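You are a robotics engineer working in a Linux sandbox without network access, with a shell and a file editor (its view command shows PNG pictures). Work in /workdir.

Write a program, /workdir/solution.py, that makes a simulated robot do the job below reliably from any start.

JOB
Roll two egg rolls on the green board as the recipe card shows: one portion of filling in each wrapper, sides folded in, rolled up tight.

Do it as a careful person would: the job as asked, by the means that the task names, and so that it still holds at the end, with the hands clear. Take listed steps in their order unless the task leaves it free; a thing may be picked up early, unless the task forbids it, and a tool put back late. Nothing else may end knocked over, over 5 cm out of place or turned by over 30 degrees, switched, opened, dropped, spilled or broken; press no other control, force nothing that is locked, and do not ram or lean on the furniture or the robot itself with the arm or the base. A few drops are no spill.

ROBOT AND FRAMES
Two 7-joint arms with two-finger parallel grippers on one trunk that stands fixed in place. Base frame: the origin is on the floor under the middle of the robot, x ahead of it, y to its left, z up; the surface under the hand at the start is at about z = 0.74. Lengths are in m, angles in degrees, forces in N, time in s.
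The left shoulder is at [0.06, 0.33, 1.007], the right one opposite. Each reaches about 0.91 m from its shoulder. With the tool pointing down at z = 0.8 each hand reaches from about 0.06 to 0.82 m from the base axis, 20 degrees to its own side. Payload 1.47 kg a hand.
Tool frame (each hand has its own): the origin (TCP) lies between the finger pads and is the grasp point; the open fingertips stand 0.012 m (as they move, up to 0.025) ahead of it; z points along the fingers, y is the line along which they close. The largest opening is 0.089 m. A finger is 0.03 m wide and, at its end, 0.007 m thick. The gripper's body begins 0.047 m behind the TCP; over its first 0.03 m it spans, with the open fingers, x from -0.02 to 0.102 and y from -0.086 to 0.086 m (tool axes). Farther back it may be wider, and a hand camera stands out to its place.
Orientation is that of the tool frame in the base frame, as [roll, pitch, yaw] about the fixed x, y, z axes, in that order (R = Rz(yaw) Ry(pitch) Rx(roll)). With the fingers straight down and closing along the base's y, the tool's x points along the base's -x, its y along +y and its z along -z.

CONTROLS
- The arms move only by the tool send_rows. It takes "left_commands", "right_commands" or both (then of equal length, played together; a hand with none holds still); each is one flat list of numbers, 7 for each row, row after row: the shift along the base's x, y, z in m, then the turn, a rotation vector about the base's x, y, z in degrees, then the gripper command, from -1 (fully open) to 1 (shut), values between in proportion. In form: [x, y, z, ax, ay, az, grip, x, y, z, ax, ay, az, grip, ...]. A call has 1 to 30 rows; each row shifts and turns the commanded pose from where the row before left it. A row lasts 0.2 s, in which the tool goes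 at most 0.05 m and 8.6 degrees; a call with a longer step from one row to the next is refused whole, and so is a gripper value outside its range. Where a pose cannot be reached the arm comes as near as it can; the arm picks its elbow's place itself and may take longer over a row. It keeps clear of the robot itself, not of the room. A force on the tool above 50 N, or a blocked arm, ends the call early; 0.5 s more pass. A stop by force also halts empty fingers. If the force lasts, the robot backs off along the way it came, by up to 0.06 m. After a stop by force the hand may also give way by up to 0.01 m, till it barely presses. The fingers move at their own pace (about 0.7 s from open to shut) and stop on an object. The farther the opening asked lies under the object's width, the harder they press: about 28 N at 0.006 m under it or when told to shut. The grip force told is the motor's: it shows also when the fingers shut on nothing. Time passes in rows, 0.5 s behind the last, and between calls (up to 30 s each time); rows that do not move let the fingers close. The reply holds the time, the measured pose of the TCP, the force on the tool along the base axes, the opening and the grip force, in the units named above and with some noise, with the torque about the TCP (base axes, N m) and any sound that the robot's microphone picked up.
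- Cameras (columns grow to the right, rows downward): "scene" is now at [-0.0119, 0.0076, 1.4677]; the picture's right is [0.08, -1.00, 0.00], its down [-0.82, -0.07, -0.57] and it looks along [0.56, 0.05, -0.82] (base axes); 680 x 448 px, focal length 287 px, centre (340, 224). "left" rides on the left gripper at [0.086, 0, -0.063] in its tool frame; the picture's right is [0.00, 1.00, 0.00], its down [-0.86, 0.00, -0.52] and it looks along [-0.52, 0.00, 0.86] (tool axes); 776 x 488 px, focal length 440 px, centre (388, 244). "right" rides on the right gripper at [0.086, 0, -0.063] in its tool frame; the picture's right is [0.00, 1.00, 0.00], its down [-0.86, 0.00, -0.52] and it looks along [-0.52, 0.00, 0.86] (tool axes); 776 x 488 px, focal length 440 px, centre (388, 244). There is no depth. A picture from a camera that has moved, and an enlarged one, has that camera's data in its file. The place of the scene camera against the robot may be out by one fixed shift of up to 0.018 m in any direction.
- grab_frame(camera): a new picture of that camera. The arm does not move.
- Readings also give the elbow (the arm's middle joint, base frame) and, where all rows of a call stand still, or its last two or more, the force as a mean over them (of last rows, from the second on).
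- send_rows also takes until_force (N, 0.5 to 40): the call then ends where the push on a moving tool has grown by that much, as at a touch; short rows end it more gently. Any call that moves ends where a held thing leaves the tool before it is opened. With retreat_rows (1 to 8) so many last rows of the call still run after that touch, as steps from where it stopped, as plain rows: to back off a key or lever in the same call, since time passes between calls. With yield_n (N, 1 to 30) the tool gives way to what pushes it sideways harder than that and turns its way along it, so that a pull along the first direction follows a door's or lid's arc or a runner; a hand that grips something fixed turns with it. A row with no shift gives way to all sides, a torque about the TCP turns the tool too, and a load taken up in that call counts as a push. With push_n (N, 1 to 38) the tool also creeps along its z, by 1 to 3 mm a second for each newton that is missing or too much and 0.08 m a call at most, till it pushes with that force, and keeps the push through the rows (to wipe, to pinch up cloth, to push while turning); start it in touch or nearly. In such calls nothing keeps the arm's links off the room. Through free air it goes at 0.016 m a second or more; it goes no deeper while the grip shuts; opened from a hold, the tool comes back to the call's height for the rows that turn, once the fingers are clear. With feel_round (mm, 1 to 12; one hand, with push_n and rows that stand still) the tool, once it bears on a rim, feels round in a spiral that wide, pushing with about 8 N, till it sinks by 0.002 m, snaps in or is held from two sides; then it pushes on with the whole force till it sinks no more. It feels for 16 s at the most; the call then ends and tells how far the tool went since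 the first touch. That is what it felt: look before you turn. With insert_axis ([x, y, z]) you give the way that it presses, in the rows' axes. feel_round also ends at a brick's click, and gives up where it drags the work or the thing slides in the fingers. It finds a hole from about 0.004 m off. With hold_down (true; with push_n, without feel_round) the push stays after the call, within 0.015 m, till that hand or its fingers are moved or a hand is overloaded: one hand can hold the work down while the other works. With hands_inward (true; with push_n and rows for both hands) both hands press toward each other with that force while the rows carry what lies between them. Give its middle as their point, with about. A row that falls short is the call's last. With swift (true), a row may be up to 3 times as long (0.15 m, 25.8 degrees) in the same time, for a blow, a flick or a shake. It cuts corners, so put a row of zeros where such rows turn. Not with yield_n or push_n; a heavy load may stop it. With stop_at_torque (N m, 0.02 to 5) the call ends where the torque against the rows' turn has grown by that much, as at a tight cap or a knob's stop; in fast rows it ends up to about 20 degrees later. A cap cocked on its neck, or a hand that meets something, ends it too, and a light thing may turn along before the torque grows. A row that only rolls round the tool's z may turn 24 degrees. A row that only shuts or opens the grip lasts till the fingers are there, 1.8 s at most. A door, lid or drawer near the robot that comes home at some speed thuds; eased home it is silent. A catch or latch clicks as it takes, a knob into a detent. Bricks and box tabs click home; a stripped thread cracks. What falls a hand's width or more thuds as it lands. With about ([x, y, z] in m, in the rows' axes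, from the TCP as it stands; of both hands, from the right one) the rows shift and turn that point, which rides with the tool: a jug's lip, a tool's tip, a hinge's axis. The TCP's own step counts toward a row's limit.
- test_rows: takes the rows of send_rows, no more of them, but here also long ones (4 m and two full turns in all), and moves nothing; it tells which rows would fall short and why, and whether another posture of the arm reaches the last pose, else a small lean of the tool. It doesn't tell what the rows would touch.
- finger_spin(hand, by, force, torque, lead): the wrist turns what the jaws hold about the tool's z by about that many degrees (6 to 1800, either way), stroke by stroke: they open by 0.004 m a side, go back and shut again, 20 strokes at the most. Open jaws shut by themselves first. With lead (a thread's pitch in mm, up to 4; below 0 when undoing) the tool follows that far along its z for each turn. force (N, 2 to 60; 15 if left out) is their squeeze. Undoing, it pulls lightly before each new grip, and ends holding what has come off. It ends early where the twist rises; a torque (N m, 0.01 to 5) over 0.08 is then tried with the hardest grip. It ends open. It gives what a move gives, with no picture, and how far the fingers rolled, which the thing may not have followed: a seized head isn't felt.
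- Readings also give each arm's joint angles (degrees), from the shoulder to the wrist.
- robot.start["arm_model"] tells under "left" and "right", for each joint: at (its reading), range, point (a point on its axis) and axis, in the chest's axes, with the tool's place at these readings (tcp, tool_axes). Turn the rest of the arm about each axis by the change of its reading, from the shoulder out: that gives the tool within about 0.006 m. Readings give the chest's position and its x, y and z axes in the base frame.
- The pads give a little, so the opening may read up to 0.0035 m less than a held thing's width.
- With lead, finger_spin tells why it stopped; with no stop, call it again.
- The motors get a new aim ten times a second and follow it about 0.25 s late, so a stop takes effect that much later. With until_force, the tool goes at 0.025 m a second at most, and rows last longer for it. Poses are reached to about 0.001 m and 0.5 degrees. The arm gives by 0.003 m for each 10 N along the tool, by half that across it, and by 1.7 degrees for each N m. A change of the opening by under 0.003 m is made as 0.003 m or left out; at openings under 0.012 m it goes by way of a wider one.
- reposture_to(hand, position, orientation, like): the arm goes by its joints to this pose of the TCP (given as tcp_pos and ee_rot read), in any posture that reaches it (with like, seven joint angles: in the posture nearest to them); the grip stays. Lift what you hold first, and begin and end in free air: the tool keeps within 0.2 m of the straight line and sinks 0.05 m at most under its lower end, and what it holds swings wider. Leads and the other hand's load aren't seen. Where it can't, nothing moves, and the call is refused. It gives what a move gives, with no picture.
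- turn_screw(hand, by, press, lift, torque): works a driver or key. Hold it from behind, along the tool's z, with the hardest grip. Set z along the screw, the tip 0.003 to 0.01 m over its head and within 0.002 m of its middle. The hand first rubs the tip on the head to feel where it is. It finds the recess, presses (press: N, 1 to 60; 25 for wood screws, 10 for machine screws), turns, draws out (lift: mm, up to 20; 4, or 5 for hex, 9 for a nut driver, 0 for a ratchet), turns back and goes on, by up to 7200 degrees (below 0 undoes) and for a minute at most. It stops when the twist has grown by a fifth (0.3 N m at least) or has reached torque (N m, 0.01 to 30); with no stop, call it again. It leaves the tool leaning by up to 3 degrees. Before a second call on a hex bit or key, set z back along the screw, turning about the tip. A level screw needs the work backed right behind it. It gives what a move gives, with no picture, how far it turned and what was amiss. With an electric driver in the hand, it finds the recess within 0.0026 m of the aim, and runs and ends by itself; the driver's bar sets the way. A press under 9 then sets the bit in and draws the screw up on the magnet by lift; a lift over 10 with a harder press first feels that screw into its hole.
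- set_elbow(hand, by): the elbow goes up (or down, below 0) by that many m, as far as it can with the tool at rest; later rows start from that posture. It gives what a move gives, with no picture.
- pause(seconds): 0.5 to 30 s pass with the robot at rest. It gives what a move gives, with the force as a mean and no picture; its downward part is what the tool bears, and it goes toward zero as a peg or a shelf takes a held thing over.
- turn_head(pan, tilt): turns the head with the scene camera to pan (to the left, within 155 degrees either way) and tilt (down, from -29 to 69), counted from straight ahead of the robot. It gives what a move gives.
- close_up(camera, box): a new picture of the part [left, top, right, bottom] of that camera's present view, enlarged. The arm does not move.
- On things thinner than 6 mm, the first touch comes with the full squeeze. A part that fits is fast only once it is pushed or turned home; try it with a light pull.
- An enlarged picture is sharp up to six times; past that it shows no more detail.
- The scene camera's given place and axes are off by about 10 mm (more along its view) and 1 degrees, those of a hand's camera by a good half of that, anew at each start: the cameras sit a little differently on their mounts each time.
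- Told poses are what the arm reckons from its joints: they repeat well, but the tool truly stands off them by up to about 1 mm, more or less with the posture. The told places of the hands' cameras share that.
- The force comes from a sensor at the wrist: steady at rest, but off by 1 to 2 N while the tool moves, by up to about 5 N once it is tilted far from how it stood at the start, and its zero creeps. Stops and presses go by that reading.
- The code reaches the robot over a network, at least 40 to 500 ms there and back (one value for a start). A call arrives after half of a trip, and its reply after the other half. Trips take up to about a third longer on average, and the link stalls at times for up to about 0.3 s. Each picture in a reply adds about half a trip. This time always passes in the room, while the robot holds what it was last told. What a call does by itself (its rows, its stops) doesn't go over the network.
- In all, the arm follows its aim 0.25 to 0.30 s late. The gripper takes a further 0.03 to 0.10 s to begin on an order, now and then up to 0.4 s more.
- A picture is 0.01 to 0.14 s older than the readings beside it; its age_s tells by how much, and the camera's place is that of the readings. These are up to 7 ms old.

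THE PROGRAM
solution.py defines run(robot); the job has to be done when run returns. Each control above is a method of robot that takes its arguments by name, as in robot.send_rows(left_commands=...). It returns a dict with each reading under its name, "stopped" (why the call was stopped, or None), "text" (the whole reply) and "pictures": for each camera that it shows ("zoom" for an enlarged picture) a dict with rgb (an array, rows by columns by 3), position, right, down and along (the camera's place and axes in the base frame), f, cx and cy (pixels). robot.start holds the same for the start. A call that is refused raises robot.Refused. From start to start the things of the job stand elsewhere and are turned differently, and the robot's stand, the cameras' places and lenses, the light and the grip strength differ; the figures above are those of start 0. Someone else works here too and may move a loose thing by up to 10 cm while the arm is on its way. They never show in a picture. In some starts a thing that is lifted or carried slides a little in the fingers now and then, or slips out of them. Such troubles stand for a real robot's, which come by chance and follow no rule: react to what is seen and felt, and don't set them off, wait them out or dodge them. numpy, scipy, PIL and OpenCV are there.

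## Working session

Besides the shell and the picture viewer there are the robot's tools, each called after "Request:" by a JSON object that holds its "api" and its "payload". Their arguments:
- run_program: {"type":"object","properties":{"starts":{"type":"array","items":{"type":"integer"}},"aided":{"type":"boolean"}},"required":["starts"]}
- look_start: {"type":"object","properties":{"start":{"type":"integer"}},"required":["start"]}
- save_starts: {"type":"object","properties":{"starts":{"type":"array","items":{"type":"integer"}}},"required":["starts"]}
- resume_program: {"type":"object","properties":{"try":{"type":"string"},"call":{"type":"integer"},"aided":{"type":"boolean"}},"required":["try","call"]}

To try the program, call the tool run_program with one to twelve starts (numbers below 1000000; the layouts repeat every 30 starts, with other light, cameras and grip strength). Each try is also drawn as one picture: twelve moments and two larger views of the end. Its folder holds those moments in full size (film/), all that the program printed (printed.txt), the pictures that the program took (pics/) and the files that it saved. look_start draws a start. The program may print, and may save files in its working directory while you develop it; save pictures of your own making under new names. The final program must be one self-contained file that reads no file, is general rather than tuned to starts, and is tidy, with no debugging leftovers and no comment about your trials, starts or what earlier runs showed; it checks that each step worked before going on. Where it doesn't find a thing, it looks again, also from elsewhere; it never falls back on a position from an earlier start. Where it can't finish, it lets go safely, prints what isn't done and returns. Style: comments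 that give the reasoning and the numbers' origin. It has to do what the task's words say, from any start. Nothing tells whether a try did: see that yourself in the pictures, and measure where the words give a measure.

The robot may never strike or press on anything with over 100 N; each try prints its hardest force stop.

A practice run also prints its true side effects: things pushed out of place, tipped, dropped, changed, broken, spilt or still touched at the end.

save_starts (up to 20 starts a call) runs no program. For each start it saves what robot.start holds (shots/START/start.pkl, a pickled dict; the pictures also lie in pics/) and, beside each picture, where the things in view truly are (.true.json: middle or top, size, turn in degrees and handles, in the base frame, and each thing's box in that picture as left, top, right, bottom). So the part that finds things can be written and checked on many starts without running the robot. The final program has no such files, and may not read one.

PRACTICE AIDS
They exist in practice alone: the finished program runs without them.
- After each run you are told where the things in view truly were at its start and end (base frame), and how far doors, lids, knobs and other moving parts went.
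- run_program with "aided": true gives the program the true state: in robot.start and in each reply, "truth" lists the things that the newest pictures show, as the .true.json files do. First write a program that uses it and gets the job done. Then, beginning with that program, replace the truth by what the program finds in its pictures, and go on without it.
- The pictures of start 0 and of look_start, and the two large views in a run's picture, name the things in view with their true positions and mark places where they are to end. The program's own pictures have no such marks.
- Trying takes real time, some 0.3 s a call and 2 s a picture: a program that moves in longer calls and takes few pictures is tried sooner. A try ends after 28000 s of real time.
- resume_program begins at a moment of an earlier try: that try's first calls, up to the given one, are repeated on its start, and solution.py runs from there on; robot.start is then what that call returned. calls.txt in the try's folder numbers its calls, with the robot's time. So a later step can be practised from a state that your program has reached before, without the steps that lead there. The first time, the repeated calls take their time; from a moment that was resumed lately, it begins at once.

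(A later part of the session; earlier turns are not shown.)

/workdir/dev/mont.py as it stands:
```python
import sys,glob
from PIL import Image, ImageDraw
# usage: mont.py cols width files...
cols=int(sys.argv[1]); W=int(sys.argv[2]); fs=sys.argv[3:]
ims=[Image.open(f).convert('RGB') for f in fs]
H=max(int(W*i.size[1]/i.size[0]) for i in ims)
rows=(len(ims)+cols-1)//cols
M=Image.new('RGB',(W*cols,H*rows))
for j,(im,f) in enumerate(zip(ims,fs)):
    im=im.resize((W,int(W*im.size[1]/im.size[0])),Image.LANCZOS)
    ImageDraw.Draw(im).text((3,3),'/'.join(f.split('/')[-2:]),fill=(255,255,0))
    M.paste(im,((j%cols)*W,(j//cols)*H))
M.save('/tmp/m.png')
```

Request:
{"api": "run_program", "payload": {"starts": [0,6,7,8,10,12], "aided": true}}

```text
start 0: the program ran to its end; ended at 50 s after 27 calls; force stops 0; side effects: none; picture: runs/007_start0/film.png
truly, at the start (base frame, m): square wrapper middle [0.513, 0.282, 0.753], its own corners [[0.416, 0.399, 0.753], [0.396, 0.185, 0.753], [0.61, 0.165, 0.753], [0.63, 0.379, 0.753]], 100% lying open; square wrapper middle [0.489, 0.033, 0.753], its own corners [[0.392, 0.15, 0.753], [0.372, -0.064, 0.753], [0.586, -0.084, 0.753], [0.606, 0.13, 0.753]], 100% lying open; pork filling portion middle [0.545, -0.25, 0.756], turned -67.0 degrees; pork filling portion middle [0.609, -0.223, 0.756], turned -67.0 degrees; green rolling board middle [0.501, 0.157, 0.746], turned -95.0 degrees; square filling dish middle [0.577, -0.236, 0.746], turned -67.0 degrees; recipe card middle [0.799, 0.079, 0.873], turned -89.0 degrees; mini egg roll middle [0.44, -0.51, 0.757], turned 0.0 degrees; mini egg roll middle [0.56, -0.51, 0.757], turned 0.0 degrees; mini egg roll middle [0.44, -0.562, 0.757], turned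 0.0 degrees
truly, at the end (base frame, m): square wrapper middle [0.513, 0.282, 0.753], its own corners [[0.416, 0.399, 0.753], [0.396, 0.185, 0.753], [0.61, 0.165, 0.753], [0.63, 0.379, 0.753]], 100% lying open; square wrapper middle [0.49, 0.034, 0.753], its own corners [[0.393, 0.151, 0.753], [0.373, -0.063, 0.753], [0.587, -0.084, 0.753], [0.607, 0.13, 0.753]], 100% lying open; pork filling portion middle [0.449, 0.038, 0.765], turned -94.0 degrees; pork filling portion middle [0.609, -0.222, 0.756], turned -67.0 degrees; mini egg roll middle [0.44, -0.51, 0.757], turned 0.0 degrees; square filling dish middle [0.577, -0.236, 0.746], turned -67.0 degrees; mini egg roll middle [0.44, -0.562, 0.757], turned 0.0 degrees; mini egg roll middle [0.56, -0.51, 0.757], turned 0.0 degrees; mini egg roll middle [0.44, -0.614, 0.757], turned 0.0 degrees; mini egg roll middle [0.56, -0.562, 0.757], turned 0.0 degrees; small baking sheet middle [0.5, -0.588, 0.745], turned -90.0 degrees; green rolling board middle [0.501, 0.157, 0.746], turned -95.0 degrees; mini egg roll middle [0.44, -0.666, 0.757], turned 0.0 degrees; mini egg roll middle [0.56, -0.614, 0.757], turned 0.0 degrees
  {'name': 'square wrapper', 'centre': [0.513, 0.282, 0.753], 'top_z': 0.753, 'own_corners': [[0.416, 0.399, 0.753], [0.396, 0.185, 0.753], [0.61, 0.165, 0.753], [0.63, 0.379, 0.753]], 'lies_open': 1.0}
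    {'name': 'square wrapper', 'centre': [0.489, 0.032, 0.753], 'top_z': 0.753, 'own_corners': [[0.392, 0.148, 0.753], [0.373, -0.066, 0.753], [0.587, -0.085, 0.753], [0.606, 0.129, 0.753]], 'lies_open': 1.0}
    {'name': 'pork filling portion', 'centre': [0.449, 0.036, 0.765], 'size': [0.095, 0.029, 0.023], 'yaw': -90.0, 'tilt': 0}
    {'name': 'pork filling portion', 'centre': [0.609, -0.222, 0.756], 'size': [0.095, 0.029, 0.023], 'yaw': -67.0, 'tilt': 1}
[near] t=30.1 real=1.8 right p=[0.4891, 0.1422, 0.7824] rot=[179.8, -0.3, 174.7] F=[-0.3, 0.4, 0.0] w=0.0241 g=0.0 stop=None 
[touch] t=31.6 real=3.9 right p=[0.4893, 0.1421, 0.7794] rot=[179.8, -0.3, 174.7] F=[-0.7, -0.4, 0.1] w=0.0241 g=0.4 stop=stopped in row 5 (right hand): the force on the tool changed by as much as was asked; the commanded pose now lies on the row's line, as far along as the tool got 
[press] t=32.7 real=3.6 right p=[0.4896, 0.1425, 0.7791] rot=[179.8, -0.2, 174.6] F=[-2.0, -1.4, 5.0] w=0.0244 g=0.9 stop=None 
[sweep] t=34.1 real=5.6 right p=[0.4887, 0.1324, 0.7785] rot=[179.8, 0.1, 174.9] F=[0.2, 0.1, 2.5] w=0.0012 g=0.1 stop=None 
[shut] t=39.9 real=21.2 right p=[0.4887, 0.1324, 0.7785] rot=[179.8, 0.1, 174.9] F=[0.3, 0.1, 2.4] w=0.0012 g=0.2 stop=None 
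[arc] t=42.9 real=4.9 right p=[0.4786, 0.0285, 0.7932] rot=[149.8, -0.4, 174.5] F=[-0.7, 0.6, -0.6] w=0.0 g=22.7 stop=None 
[open] t=46.1 real=3.4 right p=[0.5189, 0.0302, 0.9024] rot=[-179.7, -0.2, 174.7] F=[-0.1, 0.3, -0.2] w=0.0601 g=0.0 stop=None 
    {'name': 'square wrapper', 'centre': [0.513, 0.282, 0.753], 'top_z': 0.753, 'own_corners': [[0.416, 0.399, 0.753], [0.396, 0.185, 0.753], [0.61, 0.165, 0.753], [0.63, 0.379, 0.753]], 'lies_open': 1.0}
    {'name': 'square wrapper', 'centre': [0.49, 0.034, 0.753], 'top_z': 0.753, 'own_corners': [[0.393, 0.151, 0.753], [0.373, -0.063, 0.753], [0.587, -0.084, 0.753], [0.607, 0.13, 0.753]], 'lies_open': 1.0}
    {'name': 'pork filling portion', 'centre': [0.449, 0.038, 0.765], 'size': [0.095, 0.029, 0.023], 'yaw': -94.0, 'tilt': 0}
    {'name': 'pork filling portion', 'centre': [0.609, -0.222, 0.756], 'size': [0.095, 0.029, 0.023], 'yaw': -67.0, 'tilt': 1}
[away] t=49.7 real=2.1 right p=[0.3503, -0.2991, 1.0006] rot=[-179.9, -0.1, 174.8] F=[-0.5, 0.1, -0.5] w=0.0601 g=0.0 stop=None

start 6: the program ran to its end; ended at 48 s after 27 calls; force stops 0; side effects: none; picture: runs/007_start6/film.png
truly, at the start (base frame, m): square wrapper middle [0.513, 0.287, 0.753], its own corners [[0.407, 0.396, 0.753], [0.405, 0.181, 0.753], [0.62, 0.179, 0.753], [0.622, 0.394, 0.753]], 100% lying open; square wrapper middle [0.511, 0.037, 0.753], its own corners [[0.405, 0.146, 0.753], [0.403, -0.069, 0.753], [0.618, -0.071, 0.753], [0.62, 0.144, 0.753]], 100% lying open; pork filling portion middle [0.472, -0.218, 0.756], turned -96.0 degrees; pork filling portion middle [0.541, -0.226, 0.756], turned -96.0 degrees; green rolling board middle [0.512, 0.162, 0.746], turned -91.0 degrees; square filling dish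 middle [0.506, -0.222, 0.746], turned -96.0 degrees; mini egg roll middle [0.49, -0.46, 0.757], turned 0.0 degrees; mini egg roll middle [0.49, -0.512, 0.757], turned 0.0 degrees
truly, at the end (base frame, m): square wrapper middle [0.513, 0.287, 0.753], its own corners [[0.407, 0.396, 0.753], [0.405, 0.181, 0.753], [0.62, 0.179, 0.753], [0.622, 0.394, 0.753]], 100% lying open; square wrapper middle [0.511, 0.048, 0.754], its own corners [[0.404, 0.137, 0.753], [0.405, 0.045, 0.759], [0.617, 0.046, 0.755], [0.618, 0.137, 0.753]], 73% lying open; pork filling portion middle [0.471, -0.219, 0.756], turned -96.0 degrees; pork filling portion middle [0.541, -0.226, 0.756], turned -96.0 degrees; square filling dish middle [0.506, -0.222, 0.746], turned -96.0 degrees; mini egg roll middle [0.49, -0.46, 0.757], turned 0.0 degrees; mini egg roll middle [0.49, -0.512, 0.757], turned 0.0 degrees; mini egg roll middle [0.49, -0.564, 0.757], turned 0.0 degrees; mini egg roll middle [0.61, -0.46, 0.757], turned 0.0 degrees; small baking sheet middle [0.55, -0.538, 0.745], turned -90.0 degrees; mini egg roll middle [0.61, -0.512, 0.757], turned 0.0 degrees; green rolling board middle [0.512, 0.162, 0.746], turned -91.0 degrees; mini egg roll middle [0.49, -0.616, 0.757], turned 0.0 degrees; mini egg roll middle [0.61, -0.564, 0.757], turned 0.0 degrees
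one 
    {'name': 'square wrapper', 'centre': [0.513, 0.287, 0.753], 'top_z': 0.753, 'own_corners': [[0.407, 0.396, 0.753], [0.405, 0.181, 0.753], [0.62, 0.179, 0.753], [0.622, 0.394, 0.753]], 'lies_open': 1.0}
    {'name': 'square wrapper', 'centre': [0.511, 0.054, 0.754], 'top_z': 0.763, 'own_corners': [[0.405, 0.144, 0.753], [0.405, 0.052, 0.759], [0.617, 0.05, 0.755], [0.62, 0.141, 0.753]], 'lies_open': 0.74}
    {'name': 'pork filling portion', 'centre': [0.471, -0.219, 0.756], 'size': [0.095, 0.029, 0.023], 'yaw': -96.0, 'tilt': 1}
    {'name': 'pork filling portion', 'centre': [0.541, -0.226, 0.756], 'size': [0.095, 0.029, 0.023], 'yaw': -96.0, 'tilt': 1}
[near] t=31.1 real=1.9 right p=[0.5028, 0.1442, 0.7822] rot=[-178.2, -0.2, 179.3] F=[0.0, -0.1, 0.1] w=0.0281 g=0.0 stop=None 
[touch] t=33.0 real=3.6 right p=[0.5027, 0.1438, 0.7781] rot=[-178.1, -0.1, 179.3] F=[0.7, -0.1, 1.1] w=0.0281 g=0.0 stop=stopped in row 5 (right hand): the force on the tool changed by as much as was asked; the commanded pose now lies on the row's line, as far along as the tool got 
[press] t=34.1 real=3.7 right p=[0.503, 0.1441, 0.778] rot=[-178.1, -0.1, 179.3] F=[-0.8, -1.3, 4.8] w=0.0284 g=1.1 stop=None 
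[sweep] t=35.7 real=5.1 right p=[0.5029, 0.1333, 0.7783] rot=[-178.2, 0.1, 179.3] F=[0.3, 1.4, 3.0] w=0.0027 g=1.0 stop=None 
[shut] t=37.2 real=4.9 right p=[0.5031, 0.1322, 0.7782] rot=[-178.3, 0.1, 179.4] F=[-0.2, 0.9, 3.1] w=0.0 g=20.8 stop=None 
[arc] t=40.2 real=4.7 right p=[0.5015, 0.0332, 0.7928] rot=[152.2, -0.2, 179.5] F=[0.3, -0.1, 0.5] w=0.0 g=21.5 stop=None 
[open] t=43.8 real=3.0 right p=[0.5419, 0.0381, 0.9029] rot=[-179.9, 0.2, 179.5] F=[0.2, -0.3, 0.0] w=0.06 g=0.0 stop=None 
    {'name': 'square wrapper', 'centre': [0.513, 0.287, 0.753], 'top_z': 0.753, 'own_corners': [[0.407, 0.396, 0.753], [0.405, 0.181, 0.753], [0.62, 0.179, 0.753], [0.622, 0.394, 0.753]], 'lies_open': 1.0}
    {'name': 'square wrapper', 'centre': [0.511, 0.048, 0.754], 'top_z': 0.763, 'own_corners': [[0.404, 0.137, 0.753], [0.405, 0.045, 0.759], [0.617, 0.046, 0.755], [0.618, 0.137, 0.753]], 'lies_open': 0.73}
    {'name': 'pork filling portion', 'centre': [0.471, -0.219, 0.756], 'size': [0.095, 0.029, 0.023], 'yaw': -96.0, 'tilt': 1}
    {'name': 'pork filling portion', 'centre': [0.541, -0.226, 0.756], 'size': [0.095, 0.029, 0.023], 'yaw': -96.0, 'tilt': 1}
[away] t=47.3 real=1.8 right p=[0.3499, -0.3004, 1.0002] rot=[179.9, 0.1, 179.5] F=[0.3, -0.3, -0.1] w=0.06 g=0.3 stop=None

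start 7: the program ran to its end; ended at 51 s after 27 calls; force stops 0; side effects: none; picture: runs/007_start7/film.png
truly, at the start (base frame, m): square wrapper middle [0.482, 0.239, 0.753], its own corners [[0.375, 0.348, 0.753], [0.373, 0.133, 0.753], [0.588, 0.13, 0.753], [0.59, 0.345, 0.753]], 100% lying open; square wrapper middle [0.479, -0.011, 0.753], its own corners [[0.373, 0.098, 0.753], [0.371, -0.117, 0.753], [0.586, -0.12, 0.753], [0.588, 0.095, 0.753]], 100% lying open; pork filling portion middle [0.499, -0.268, 0.756], turned -78.0 degrees; pork filling portion middle [0.568, -0.253, 0.756], turned -78.0 degrees; square filling dish middle [0.534, -0.261, 0.746], turned -78.0 degrees; green rolling board middle [0.481, 0.114, 0.746], turned -91.0 degrees; mini egg roll middle [0.51, -0.51, 0.757], turned 0.0 degrees; mini egg roll middle [0.39, -0.51, 0.757], turned 0.0 degrees; mini egg roll middle [0.51, -0.562, 0.757], turned 0.0 degrees; recipe card middle [0.783, 0.137, 0.873], turned -86.0 degrees; mini egg roll middle [0.39, -0.562, 0.757], turned 0.0 degrees; small baking sheet middle [0.45, -0.588, 0.745], turned -90.0 degrees; mini egg roll middle [0.51, -0.614, 0.757], turned 0.0 degrees; mini egg roll middle [0.39, -0.614, 0.757], turned 0.0 degrees
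truly, at the end (base frame, m): square wrapper middle [0.482, 0.239, 0.753], its own corners [[0.375, 0.348, 0.753], [0.373, 0.133, 0.753], [0.588, 0.13, 0.753], [0.59, 0.345, 0.753]], 100% lying open; square wrapper middle [0.479, -0.023, 0.762], its own corners [[0.375, -0.009, 0.797], [0.374, -0.042, 0.798], [0.574, -0.003, 0.755], [0.58, -0.033, 0.757]], 49% lying open; pork filling portion middle [0.441, -0.024, 0.765], turned -90.0 degrees; pork filling portion middle [0.568, -0.253, 0.756], turned -78.0 degrees; square filling dish middle [0.534, -0.261, 0.746], turned -78.0 degrees; mini egg roll middle [0.39, -0.51, 0.757], turned 0.0 degrees; mini egg roll middle [0.51, -0.51, 0.757], turned 0.0 degrees; mini egg roll middle [0.39, -0.562, 0.757], turned 0.0 degrees; mini egg roll middle [0.51, -0.562, 0.757], turned 0.0 degrees; mini egg roll middle [0.39, -0.614, 0.757], turned 0.0 degrees; small baking sheet middle [0.45, -0.588, 0.745], turned -90.0 degrees; mini egg roll middle [0.51, -0.614, 0.757], turned 0.0 degrees; mini egg roll middle [0.39, -0.666, 0.757], turned 0.0 degrees; green rolling board middle [0.481, 0.114, 0.746], turned -91.0 degrees
e': 'square wrapper', 'centre': [0.482, 0.239, 0.753], 'top_z': 0.753, 'own_corners': [[0.375, 0.348, 0.753], [0.373, 0.133, 0.753], [0.588, 0.13, 0.753], [0.59, 0.345, 0.753]], 'lies_open': 1.0}
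    {'name': 'square wrapper', 'centre': [0.479, 0.005, 0.757], 'top_z': 0.799, 'own_corners': [[0.373, 0.098, 0.753], [0.373, -0.019, 0.799], [0.578, 0.007, 0.755], [0.588, 0.094, 0.753]], 'lies_open': 0.74}
    {'name': 'pork filling portion', 'centre': [0.439, -0.003, 0.765], 'size': [0.095, 0.029, 0.023], 'yaw': -92.0, 'tilt': 1}
    {'name': 'pork filling portion', 'centre': [0.568, -0.253, 0.756], 'size': [0.095, 0.029, 0.023], 'yaw': -78.0, 'tilt': 1}
[near] t=32.7 real=4.7 right p=[0.4712, 0.0921, 0.7824] rot=[-177.9, -0.2, 179.1] F=[0.2, 0.2, 0.1] w=0.034 g=0.0 stop=None 
[touch] t=34.8 real=5.6 right p=[0.4713, 0.0926, 0.778] rot=[-177.9, -0.1, 179.0] F=[0.0, 0.1, 0.6] w=0.034 g=0.4 stop=stopped in row 6 (right hand): the force on the tool changed by as much as was asked; the commanded pose now lies on the row's line, as far along as the tool got 
[press] t=36.1 real=5.7 right p=[0.4713, 0.0928, 0.7777] rot=[-177.9, -0.1, 179.0] F=[-0.4, -0.9, 5.0] w=0.0344 g=0.9 stop=None 
[sweep] t=37.7 real=8.7 right p=[0.4708, 0.0791, 0.7786] rot=[-178.1, 0.2, 179.0] F=[0.6, 1.3, 2.9] w=0.004 g=2.3 stop=None 
[shut] t=39.7 real=8.4 right p=[0.4708, 0.0789, 0.7785] rot=[-178.3, 0.2, 179.1] F=[0.4, 0.5, 3.0] w=0.0032 g=24.0 stop=None 
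[arc] t=42.5 real=16.0 right p=[0.4697, -0.0153, 0.7957] rot=[151.8, -0.1, 179.0] F=[0.9, 1.5, 3.3] w=0.0032 g=24.0 stop=None 
[open] t=46.6 real=12.6 right p=[0.5093, -0.0115, 0.9009] rot=[-179.5, -0.1, 179.2] F=[-0.1, 0.3, 0.2] w=0.0599 g=0.0 stop=None 
    {'name': 'square wrapper', 'centre': [0.482, 0.239, 0.753], 'top_z': 0.753, 'own_corners': [[0.375, 0.348, 0.753], [0.373, 0.133, 0.753], [0.588, 0.13, 0.753], [0.59, 0.345, 0.753]], 'lies_open': 1.0}
    {'name': 'square wrapper', 'centre': [0.479, -0.023, 0.762], 'top_z': 0.799, 'own_corners': [[0.375, -0.009, 0.797], [0.374, -0.042, 0.798], [0.574, -0.003, 0.755], [0.58, -0.033, 0.757]], 'lies_open': 0.49}
    {'name': 'pork filling portion', 'centre': [0.441, -0.024, 0.765], 'size': [0.095, 0.029, 0.023], 'yaw': -90.0, 'tilt': 0}
    {'name': 'pork filling portion', 'centre': [0.568, -0.253, 0.756], 'size': [0.095, 0.029, 0.023], 'yaw': -78.0, 'tilt': 1}
[away] t=49.8 real=1.6 right p=[0.3493, -0.3011, 0.9996] rot=[-179.7, 0.2, 179.1] F=[0.1, 0.4, -0.1] w=0.0599 g=0.1 stop=None

start 8: the program ran to its end; ended at 46 s after 27 calls; force stops 0; side effects: none; picture: runs/007_start8/film.png
truly, at the start (base frame, m): square wrapper middle [0.484, 0.233, 0.753], its own corners [[0.365, 0.327, 0.753], [0.389, 0.114, 0.753], [0.603, 0.139, 0.753], [0.578, 0.352, 0.753]], 100% lying open; square wrapper middle [0.512, -0.015, 0.753], its own corners [[0.393, 0.079, 0.753], [0.418, -0.135, 0.753], [0.632, -0.11, 0.753], [0.607, 0.104, 0.753]], 100% lying open; pork filling portion middle [0.384, -0.321, 0.756], turned -89.0 degrees; pork filling portion middle [0.454, -0.32, 0.756], turned -89.0 degrees; green rolling board middle [0.498, 0.109, 0.746], turned -83.0 degrees; square filling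 dish middle [0.419, -0.321, 0.746], turned -89.0 degrees; recipe card middle [0.782, 0.055, 0.873], turned -89.0 degrees; mini egg roll middle [0.44, -0.56, 0.757], turned 0.0 degrees
truly, at the end (base frame, m): square wrapper middle [0.484, 0.233, 0.753], its own corners [[0.365, 0.327, 0.753], [0.389, 0.114, 0.753], [0.603, 0.139, 0.753], [0.578, 0.352, 0.753]], 100% lying open; square wrapper middle [0.512, -0.024, 0.753], its own corners [[0.393, 0.071, 0.753], [0.417, -0.143, 0.753], [0.631, -0.119, 0.753], [0.607, 0.095, 0.753]], 100% lying open; pork filling portion middle [0.472, -0.03, 0.765], turned -83.0 degrees; pork filling portion middle [0.454, -0.32, 0.756], turned -89.0 degrees; square filling dish middle [0.419, -0.321, 0.746], turned -89.0 degrees; mini egg roll middle [0.44, -0.56, 0.757], turned 0.0 degrees; mini egg roll middle [0.44, -0.612, 0.757], turned 0.0 degrees; mini egg roll middle [0.56, -0.56, 0.757], turned 0.0 degrees; mini egg roll middle [0.44, -0.664, 0.757], turned 0.0 degrees; mini egg roll middle [0.56, -0.612, 0.757], turned 0.0 degrees; green rolling board middle [0.498, 0.109, 0.746], turned -83.0 degrees
': 'square wrapper', 'centre': [0.484, 0.233, 0.753], 'top_z': 0.753, 'own_corners': [[0.365, 0.327, 0.753], [0.389, 0.114, 0.753], [0.603, 0.139, 0.753], [0.578, 0.352, 0.753]], 'lies_open': 1.0}
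    {'name': 'square wrapper', 'centre': [0.511, -0.007, 0.753], 'top_z': 0.753, 'own_corners': [[0.391, 0.086, 0.753], [0.418, -0.128, 0.753], [0.631, -0.1, 0.753], [0.604, 0.113, 0.753]], 'lies_open': 1.0}
    {'name': 'pork filling portion', 'centre': [0.471, -0.014, 0.765], 'size': [0.095, 0.029, 0.023], 'yaw': -82.0, 'tilt': 0}
    {'name': 'pork filling portion', 'centre': [0.454, -0.32, 0.756], 'size': [0.095, 0.029, 0.023], 'yaw': -89.0, 'tilt': 1}
[near] t=31.4 real=2.9 right p=[0.4906, 0.092, 0.7814] rot=[-170.0, 0.0, -173.3] F=[0.0, -0.1, 0.3] w=0.0281 g=0.0 stop=None 
[touch] t=32.8 real=2.7 right p=[0.4904, 0.0922, 0.7801] rot=[-170.0, 0.0, -173.4] F=[0.1, -0.2, 0.5] w=0.0281 g=0.0 stop=stopped in row 3 (right hand): the force on the tool changed by as much as was asked; the commanded pose now lies on the row's line, as far along as the tool got 
[press] t=33.9 real=1.9 right p=[0.4902, 0.0932, 0.7794] rot=[-170.2, 0.0, -173.3] F=[-1.0, -0.2, 4.4] w=0.0281 g=0.0 stop=None 
[sweep] t=35.4 real=6.2 right p=[0.4923, 0.0795, 0.7778] rot=[-169.8, -0.1, -173.5] F=[-0.2, 0.5, 0.3] w=0.0032 g=0.1 stop=None 
[shut] t=36.8 real=5.1 right p=[0.4922, 0.0799, 0.7779] rot=[-169.8, -0.1, -173.5] F=[-0.1, 0.4, 0.1] w=0.0 g=17.0 stop=None 
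[arc] t=39.5 real=4.2 right p=[0.5033, -0.0224, 0.7939] rot=[144.9, 0.2, -173.4] F=[0.2, -0.1, 0.2] w=0.0 g=17.2 stop=None 
[open] t=42.8 real=1.7 right p=[0.5433, -0.0126, 0.9027] rot=[179.9, -0.1, -173.5] F=[-0.2, 0.0, 0.1] w=0.0599 g=0.1 stop=None 
    {'name': 'square wrapper', 'centre': [0.484, 0.233, 0.753], 'top_z': 0.753, 'own_corners': [[0.365, 0.327, 0.753], [0.389, 0.114, 0.753], [0.603, 0.139, 0.753], [0.578, 0.352, 0.753]], 'lies_open': 1.0}
    {'name': 'square wrapper', 'centre': [0.512, -0.024, 0.753], 'top_z': 0.753, 'own_corners': [[0.393, 0.071, 0.753], [0.417, -0.143, 0.753], [0.631, -0.119, 0.753], [0.607, 0.095, 0.753]], 'lies_open': 1.0}
    {'name': 'pork filling portion', 'centre': [0.472, -0.03, 0.765], 'size': [0.095, 0.029, 0.023], 'yaw': -83.0, 'tilt': 0}
    {'name': 'pork filling portion', 'centre': [0.454, -0.32, 0.756], 'size': [0.095, 0.029, 0.023], 'yaw': -89.0, 'tilt': 1}
[away] t=45.7 real=1.5 right p=[0.3487, -0.2995, 0.9991] rot=[179.8, 0.0, -173.5] F=[0.1, 0.1, 0.0] w=0.0599 g=0.0 stop=None

start 10: the program ran to its end; ended at 45 s after 27 calls; force stops 0; side effects: none; picture: runs/007_start10/film.png
truly, at the start (base frame, m): square wrapper middle [0.398, 0.272, 0.753], its own corners [[0.299, 0.388, 0.753], [0.283, 0.173, 0.753], [0.497, 0.156, 0.753], [0.514, 0.371, 0.753]], 100% lying open; square wrapper middle [0.379, 0.023, 0.753], its own corners [[0.28, 0.138, 0.753], [0.263, -0.076, 0.753], [0.477, -0.093, 0.753], [0.494, 0.122, 0.753]], 100% lying open; pork filling portion middle [0.452, -0.261, 0.756], turned -84.0 degrees; pork filling portion middle [0.522, -0.254, 0.756], turned -84.0 degrees; square filling dish middle [0.487, -0.257, 0.746], turned -84.0 degrees; green rolling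 board middle [0.388, 0.147, 0.746], turned -94.0 degrees; recipe card middle [0.693, 0.191, 0.873], turned -86.0 degrees; mini egg roll middle [0.46, -0.51, 0.757], turned 0.0 degrees; mini egg roll middle [0.34, -0.51, 0.757], turned 0.0 degrees
truly, at the end (base frame, m): square wrapper middle [0.398, 0.273, 0.753], its own corners [[0.299, 0.388, 0.753], [0.283, 0.174, 0.753], [0.497, 0.157, 0.753], [0.514, 0.372, 0.753]], 100% lying open; square wrapper middle [0.379, 0.023, 0.753], its own corners [[0.28, 0.139, 0.753], [0.264, -0.076, 0.753], [0.478, -0.092, 0.753], [0.494, 0.122, 0.753]], 100% lying open; pork filling portion middle [0.339, 0.026, 0.765], turned -94.0 degrees; pork filling portion middle [0.522, -0.254, 0.756], turned -84.0 degrees; square filling dish middle [0.487, -0.257, 0.746], turned -84.0 degrees; mini egg roll middle [0.34, -0.51, 0.757], turned 0.0 degrees; mini egg roll middle [0.46, -0.51, 0.757], turned 0.0 degrees; mini egg roll middle [0.34, -0.562, 0.757], turned 0.0 degrees; mini egg roll middle [0.46, -0.562, 0.757], turned 0.0 degrees; small baking sheet middle [0.4, -0.588, 0.745], turned -90.0 degrees; green rolling board middle [0.389, 0.148, 0.746], turned -94.0 degrees; mini egg roll middle [0.34, -0.614, 0.757], turned 0.0 degrees; mini egg roll middle [0.46, -0.614, 0.757], turned 0.0 degrees; mini egg roll middle [0.34, -0.666, 0.757], turned 0.0 degrees
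-0.1, 0.4] w=0.0 g=22.8 stop=None 
[open] t=26.7 real=0.9 right p=[0.3699, 0.0194, 0.8169] rot=[-156.5, 0.1, 175.3] F=[0.2, -0.2, 0.4] w=0.0201 g=0.2 stop=None 
    {'name': 'square wrapper', 'centre': [0.398, 0.273, 0.753], 'top_z': 0.753, 'own_corners': [[0.299, 0.388, 0.753], [0.283, 0.174, 0.753], [0.497, 0.157, 0.753], [0.514, 0.372, 0.753]], 'lies_open': 1.0}
    {'name': 'square wrapper', 'centre': [0.379, 0.023, 0.753], 'top_z': 0.753, 'own_corners': [[0.28, 0.139, 0.753], [0.264, -0.076, 0.753], [0.478, -0.092, 0.753], [0.494, 0.122, 0.753]], 'lies_open': 1.0}
    {'name': 'pork filling portion', 'centre': [0.339, 0.026, 0.765], 'size': [0.095, 0.029, 0.023], 'yaw': -94.0, 'tilt': 0}
    {'name': 'pork filling portion', 'centre': [0.522, -0.254, 0.756], 'size': [0.095, 0.029, 0.023], 'yaw': -84.0, 'tilt': 1}
[near] t=28.4 real=0.9 right p=[0.3712, 0.019, 0.8171] rot=[-156.5, 0.1, 175.3] F=[-0.1, -0.2, 0.5] w=0.0228 g=0.0 stop=None 
[touch] t=30.3 real=1.2 right p=[0.3716, 0.0193, 0.8096] rot=[-156.5, 0.2, 175.3] F=[0.1, -0.2, 0.3] w=0.0228 g=0.1 stop=None 
[press] t=31.4 real=0.7 right p=[0.3706, 0.0181, 0.8066] rot=[-156.5, 0.1, 175.3] F=[-0.1, -0.3, 0.4] w=0.0228 g=0.1 stop=None 
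[sweep] t=33.5 real=1.3 right p=[0.3695, 0.0072, 0.8012] rot=[-156.5, 0.1, 175.4] F=[0.0, -0.3, 0.5] w=0.0036 g=0.0 stop=None 
[shut] t=35.3 real=1.1 right p=[0.3696, 0.0072, 0.8012] rot=[-156.5, 0.1, 175.4] F=[-0.1, -0.5, 0.6] w=0.0 g=22.5 stop=None 
[arc] t=38.4 real=2.1 right p=[0.371, 0.019, 0.8195] rot=[149.9, -0.4, 175.5] F=[-0.7, 0.1, 0.0] w=0.0 g=22.9 stop=None 
[open] t=41.4 real=1.6 right p=[0.4091, 0.0199, 0.9026] rot=[179.9, 0.0, 175.6] F=[0.1, -0.4, -0.3] w=0.06 g=0.1 stop=None 
    {'name': 'square wrapper', 'centre': [0.398, 0.273, 0.753], 'top_z': 0.753, 'own_corners': [[0.299, 0.388, 0.753], [0.283, 0.174, 0.753], [0.497, 0.157, 0.753], [0.514, 0.372, 0.753]], 'lies_open': 1.0}
    {'name': 'square wrapper', 'centre': [0.379, 0.023, 0.753], 'top_z': 0.753, 'own_corners': [[0.28, 0.139, 0.753], [0.264, -0.076, 0.753], [0.478, -0.092, 0.753], [0.494, 0.122, 0.753]], 'lies_open': 1.0}
    {'name': 'pork filling portion', 'centre': [0.339, 0.026, 0.765], 'size': [0.095, 0.029, 0.023], 'yaw': -94.0, 'tilt': 0}
    {'name': 'pork filling portion', 'centre': [0.522, -0.254, 0.756], 'size': [0.095, 0.029, 0.023], 'yaw': -84.0, 'tilt': 1}
[away] t=44.9 real=1.9 right p=[0.3495, -0.2983, 0.9997] rot=[179.9, 0.1, 175.7] F=[-0.5, -0.1, 0.0] w=0.06 g=0.1 stop=None

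start 12: the program ran to its end; ended at 52 s after 27 calls; force stops 0; side effects: none; picture: runs/007_start12/film.png
truly, at the start (base frame, m): square wrapper middle [0.423, 0.153, 0.753], its own corners [[0.317, 0.261, 0.753], [0.315, 0.046, 0.753], [0.53, 0.044, 0.753], [0.532, 0.259, 0.753]], 100% lying open; square wrapper middle [0.421, -0.097, 0.753], its own corners [[0.314, 0.011, 0.753], [0.312, -0.204, 0.753], [0.527, -0.206, 0.753], [0.529, 0.009, 0.753]], 100% lying open; pork filling portion middle [0.373, -0.357, 0.756], turned -93.0 degrees; pork filling portion middle [0.443, -0.36, 0.756], turned -93.0 degrees; square filling dish middle [0.408, -0.359, 0.746], turned -93.0 degrees; green rolling board middle [0.422, 0.028, 0.746], turned -91.0 degrees; recipe card middle [0.693, -0.072, 0.873], turned -89.0 degrees; mini egg roll middle [0.46, -0.61, 0.757], turned 0.0 degrees; mini egg roll middle [0.34, -0.61, 0.757], turned 0.0 degrees; mini egg roll middle [0.46, -0.662, 0.757], turned 0.0 degrees; mini egg roll middle [0.34, -0.662, 0.757], turned 0.0 degrees
truly, at the end (base frame, m): square wrapper middle [0.423, 0.153, 0.753], its own corners [[0.317, 0.261, 0.753], [0.315, 0.046, 0.753], [0.53, 0.044, 0.753], [0.532, 0.259, 0.753]], 100% lying open; square wrapper middle [0.42, -0.084, 0.757], its own corners [[0.316, 0.01, 0.753], [0.313, -0.111, 0.799], [0.518, -0.081, 0.755], [0.531, 0.004, 0.753]], 74% lying open; pork filling portion middle [0.381, -0.09, 0.765], turned -93.0 degrees; pork filling portion middle [0.443, -0.36, 0.756], turned -93.0 degrees; square filling dish middle [0.408, -0.359, 0.746], turned -93.0 degrees; mini egg roll middle [0.34, -0.61, 0.757], turned 0.0 degrees; mini egg roll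 middle [0.46, -0.61, 0.757], turned 0.0 degrees; green rolling board middle [0.422, 0.028, 0.746], turned -91.0 degrees; mini egg roll middle [0.34, -0.662, 0.757], turned 0.0 degrees; recipe card middle [0.693, -0.072, 0.873], turned -89.0 degrees; mini egg roll middle [0.46, -0.662, 0.757], turned 0.0 degrees
{'name': 'square wrapper', 'centre': [0.423, 0.153, 0.753], 'top_z': 0.753, 'own_corners': [[0.317, 0.261, 0.753], [0.315, 0.046, 0.753], [0.53, 0.044, 0.753], [0.532, 0.259, 0.753]], 'lies_open': 1.0}
    {'name': 'square wrapper', 'centre': [0.42, -0.082, 0.757], 'top_z': 0.799, 'own_corners': [[0.314, 0.009, 0.753], [0.316, -0.101, 0.799], [0.521, -0.08, 0.755], [0.529, 0.006, 0.753]], 'lies_open': 0.74}
    {'name': 'pork filling portion', 'centre': [0.381, -0.09, 0.765], 'size': [0.095, 0.029, 0.023], 'yaw': -91.0, 'tilt': 1}
    {'name': 'pork filling portion', 'centre': [0.443, -0.36, 0.756], 'size': [0.095, 0.029, 0.023], 'yaw': -93.0, 'tilt': 1}
[near] t=37.2 real=2.0 right p=[0.4122, 0.0085, 0.7812] rot=[-178.3, -0.1, 179.4] F=[-0.1, -0.2, -0.3] w=0.0281 g=0.1 stop=None 
[touch] t=38.8 real=4.0 right p=[0.412, 0.0089, 0.7784] rot=[-178.3, -0.1, 179.4] F=[-0.1, -0.1, 0.4] w=0.0281 g=0.7 stop=stopped in row 5 (right hand): the force on the tool changed by as much as was asked; the commanded pose now lies on the row's line, as far along as the tool got 
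[press] t=39.9 real=3.9 right p=[0.4122, 0.0092, 0.7782] rot=[-178.2, -0.1, 179.4] F=[-2.1, -1.2, 6.1] w=0.0283 g=1.6 stop=None 
[sweep] t=42.0 real=8.9 right p=[0.4119, -0.0022, 0.7785] rot=[-178.3, 0.1, 179.5] F=[-1.4, 0.7, 3.9] w=0.0044 g=0.0 stop=None 
[shut] t=43.4 real=5.0 right p=[0.4119, -0.0023, 0.7781] rot=[-178.4, 0.2, 179.6] F=[-0.3, 0.8, 2.8] w=0.0 g=19.9 stop=None 
[arc] t=46.2 real=5.0 right p=[0.4117, -0.0896, 0.7964] rot=[-177.6, -0.2, 179.5] F=[0.0, 0.3, 0.2] w=0.0 g=20.0 stop=None 
[open] t=49.0 real=6.4 right p=[0.4502, -0.0976, 0.904] rot=[179.9, 0.0, 179.4] F=[-0.1, 0.0, -0.3] w=0.0601 g=0.1 stop=None 
    {'name': 'square wrapper', 'centre': [0.423, 0.153, 0.753], 'top_z': 0.753, 'own_corners': [[0.317, 0.261, 0.753], [0.315, 0.046, 0.753], [0.53, 0.044, 0.753], [0.532, 0.259, 0.753]], 'lies_open': 1.0}
    {'name': 'square wrapper', 'centre': [0.42, -0.084, 0.757], 'top_z': 0.8, 'own_corners': [[0.316, 0.01, 0.753], [0.314, -0.112, 0.8], [0.518, -0.081, 0.755], [0.531, 0.004, 0.753]], 'lies_open': 0.74}
    {'name': 'pork filling portion', 'centre': [0.381, -0.09, 0.765], 'size': [0.095, 0.029, 0.023], 'yaw': -93.0, 'tilt': 1}
    {'name': 'pork filling portion', 'centre': [0.443, -0.36, 0.756], 'size': [0.095, 0.029, 0.023], 'yaw': -93.0, 'tilt': 1}
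[away] t=51.4 real=2.2 right p=[0.3495, -0.2995, 0.9988] rot=[179.8, 0.2, 179.4] F=[-0.3, -0.3, -0.3] w=0.0601 g=0.0 stop=None
```

```bash
cd /workdir; grep -E "shut" runs/007*/printed.txt | sed 's/real=.*F=/F=/'; python3 dev/mont.py 5 380 $(for s in 0 6 7 8 10 12; do for f in r0 r1 r2 s0 t; do echo runs/007_start$s/$f.jpg; done; done)
```

```text
runs/007_start0/printed.txt:[shut] t=22.1 F=[0.3, 0.1, 3.5] w=0.0 g=22.6 stop=None 
runs/007_start0/printed.txt:[shut] t=39.9 F=[0.3, 0.1, 2.4] w=0.0012 g=0.2 stop=None 
runs/007_start10/printed.txt:[shut] t=22.4 F=[-0.6, 0.2, -0.1] w=0.0 g=22.6 stop=None 
runs/007_start10/printed.txt:[shut] t=35.3 F=[-0.1, -0.5, 0.6] w=0.0 g=22.5 stop=None 
runs/007_start12/printed.txt:[shut] t=29.5 F=[0.0, -2.1, 5.2] w=0.0031 g=5.7 stop=None 
runs/007_start12/printed.txt:[shut] t=43.4 F=[-0.3, 0.8, 2.8] w=0.0 g=19.9 stop=None 
runs/007_start6/printed.txt:[shut] t=22.4 F=[0.4, -0.9, 4.1] w=0.0027 g=25.6 stop=None 
runs/007_start6/printed.txt:[shut] t=37.2 F=[-0.2, 0.9, 3.1] w=0.0 g=20.8 stop=None 
runs/007_start7/printed.txt:[shut] t=24.5 F=[0.5, -1.5, 4.6] w=0.0029 g=23.7 stop=None 
runs/007_start7/printed.txt:[shut] t=39.7 F=[0.4, 0.5, 3.0] w=0.0032 g=24.0 stop=None 
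runs/007_start8/printed.txt:[shut] t=22.8 F=[0.1, -0.6, 0.2] w=0.0 g=16.8 stop=None 
runs/007_start8/printed.txt:[shut] t=36.8 F=[-0.1, 0.4, 0.1] w=0.0 g=17.0 stop=None 
```

View /tmp/m.png

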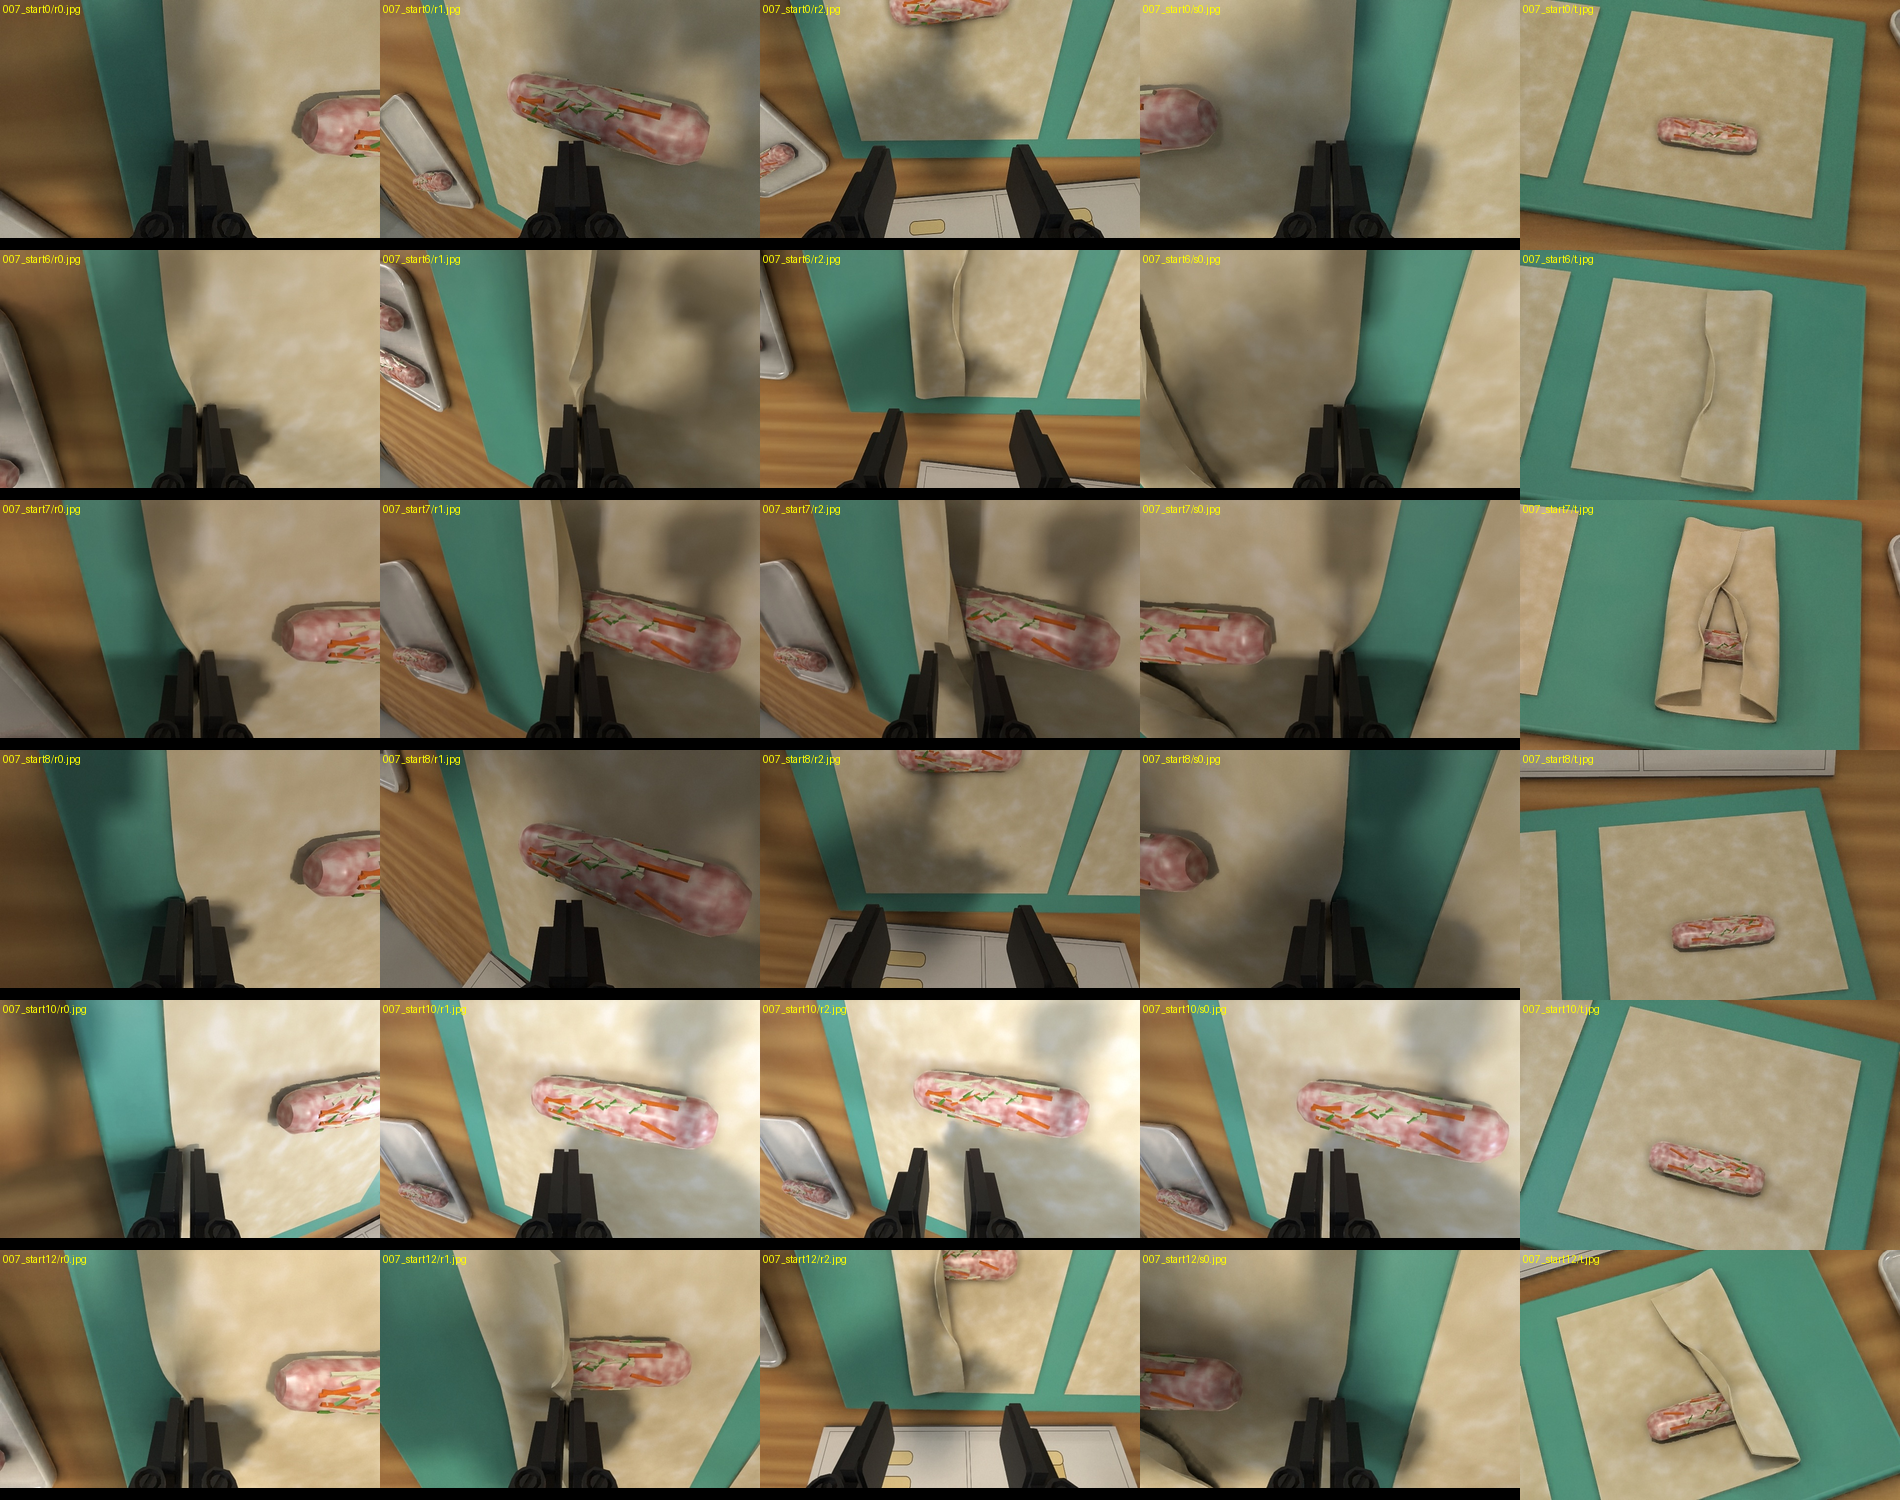

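```bash
cd /workdir; head -6 runs/007_start6/printed.txt | cut -c1-260; grep -E "arc|sweep" runs/007_start7/printed.txt | cut -c1-200;  python3 dev/mont.py 2 700 runs/007_start7/t.jpg runs/007_start7/s1.jpg
```

```text
[] t=2.1 real=1.3 left p=[0.3495, 0.4499, 0.9992] rot=[-179.8, 0.1, 180.0] F=[0.2, 0.0, -0.1] w=0.0887 g=0.2 stop=None 
[down] t=6.3 real=2.6 right p=[0.4718, -0.2182, 0.7718] rot=[-179.8, -0.1, 84.0] F=[-0.1, -0.2, -0.3] w=0.0449 g=0.0 stop=None 
[close] t=8.3 real=1.7 right p=[0.4719, -0.2181, 0.7719] rot=[-179.9, -0.1, 84.1] F=[0.3, 0.1, 0.0] w=0.0275 g=1.5 stop=stopped in row 3 (right hand): the held thing left the tool; the commanded pose is now the measured one 
[carry] t=9.4 real=1.1 right p=[0.4713, -0.2183, 0.8085] rot=[-179.9, -0.1, 84.1] F=[-0.1, 0.0, -0.1] w=0.0264 g=0.0 stop=stopped in row 3 (right hand): the held thing left the tool; the commanded pose is now the measured one 
[open] t=12.3 real=1.9 right p=[0.471, 0.0373, 0.8494] rot=[-179.9, 0.0, 84.0] F=[0.3, -0.3, 0.5] w=0.0444 g=0.0 stop=None 
[near] t=16.1 real=3.3 right p=[0.5018, -0.0673, 0.7827] rot=[177.9, -0.2, 179.4] F=[0.3, -0.1, 0.2] w=0.0275 g=0.0 stop=None 
[sweep] t=22.6 real=12.0 right p=[0.4698, -0.0999, 0.7784] rot=[177.9, 0.2, 179.1] F=[-0.9, -1.7, 5.7] w=0.004 g=1.9 stop=None 
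[arc] t=27.5 real=17.0 right p=[0.4705, -0.0104, 0.7983] rot=[-153.4, -0.4, 179.3] F=[0.1, 0.4, 0.2] w=0.0029 g=23.6 stop=None 
[sweep] t=37.7 real=8.7 right p=[0.4708, 0.0791, 0.7786] rot=[-178.1, 0.2, 179.0] F=[0.6, 1.3, 2.9] w=0.004 g=2.3 stop=None 
[arc] t=42.5 real=16.0 right p=[0.4697, -0.0153, 0.7957] rot=[151.8, -0.1, 179.0] F=[0.9, 1.5, 3.3] w=0.0032 g=24.0 stop=None 
```

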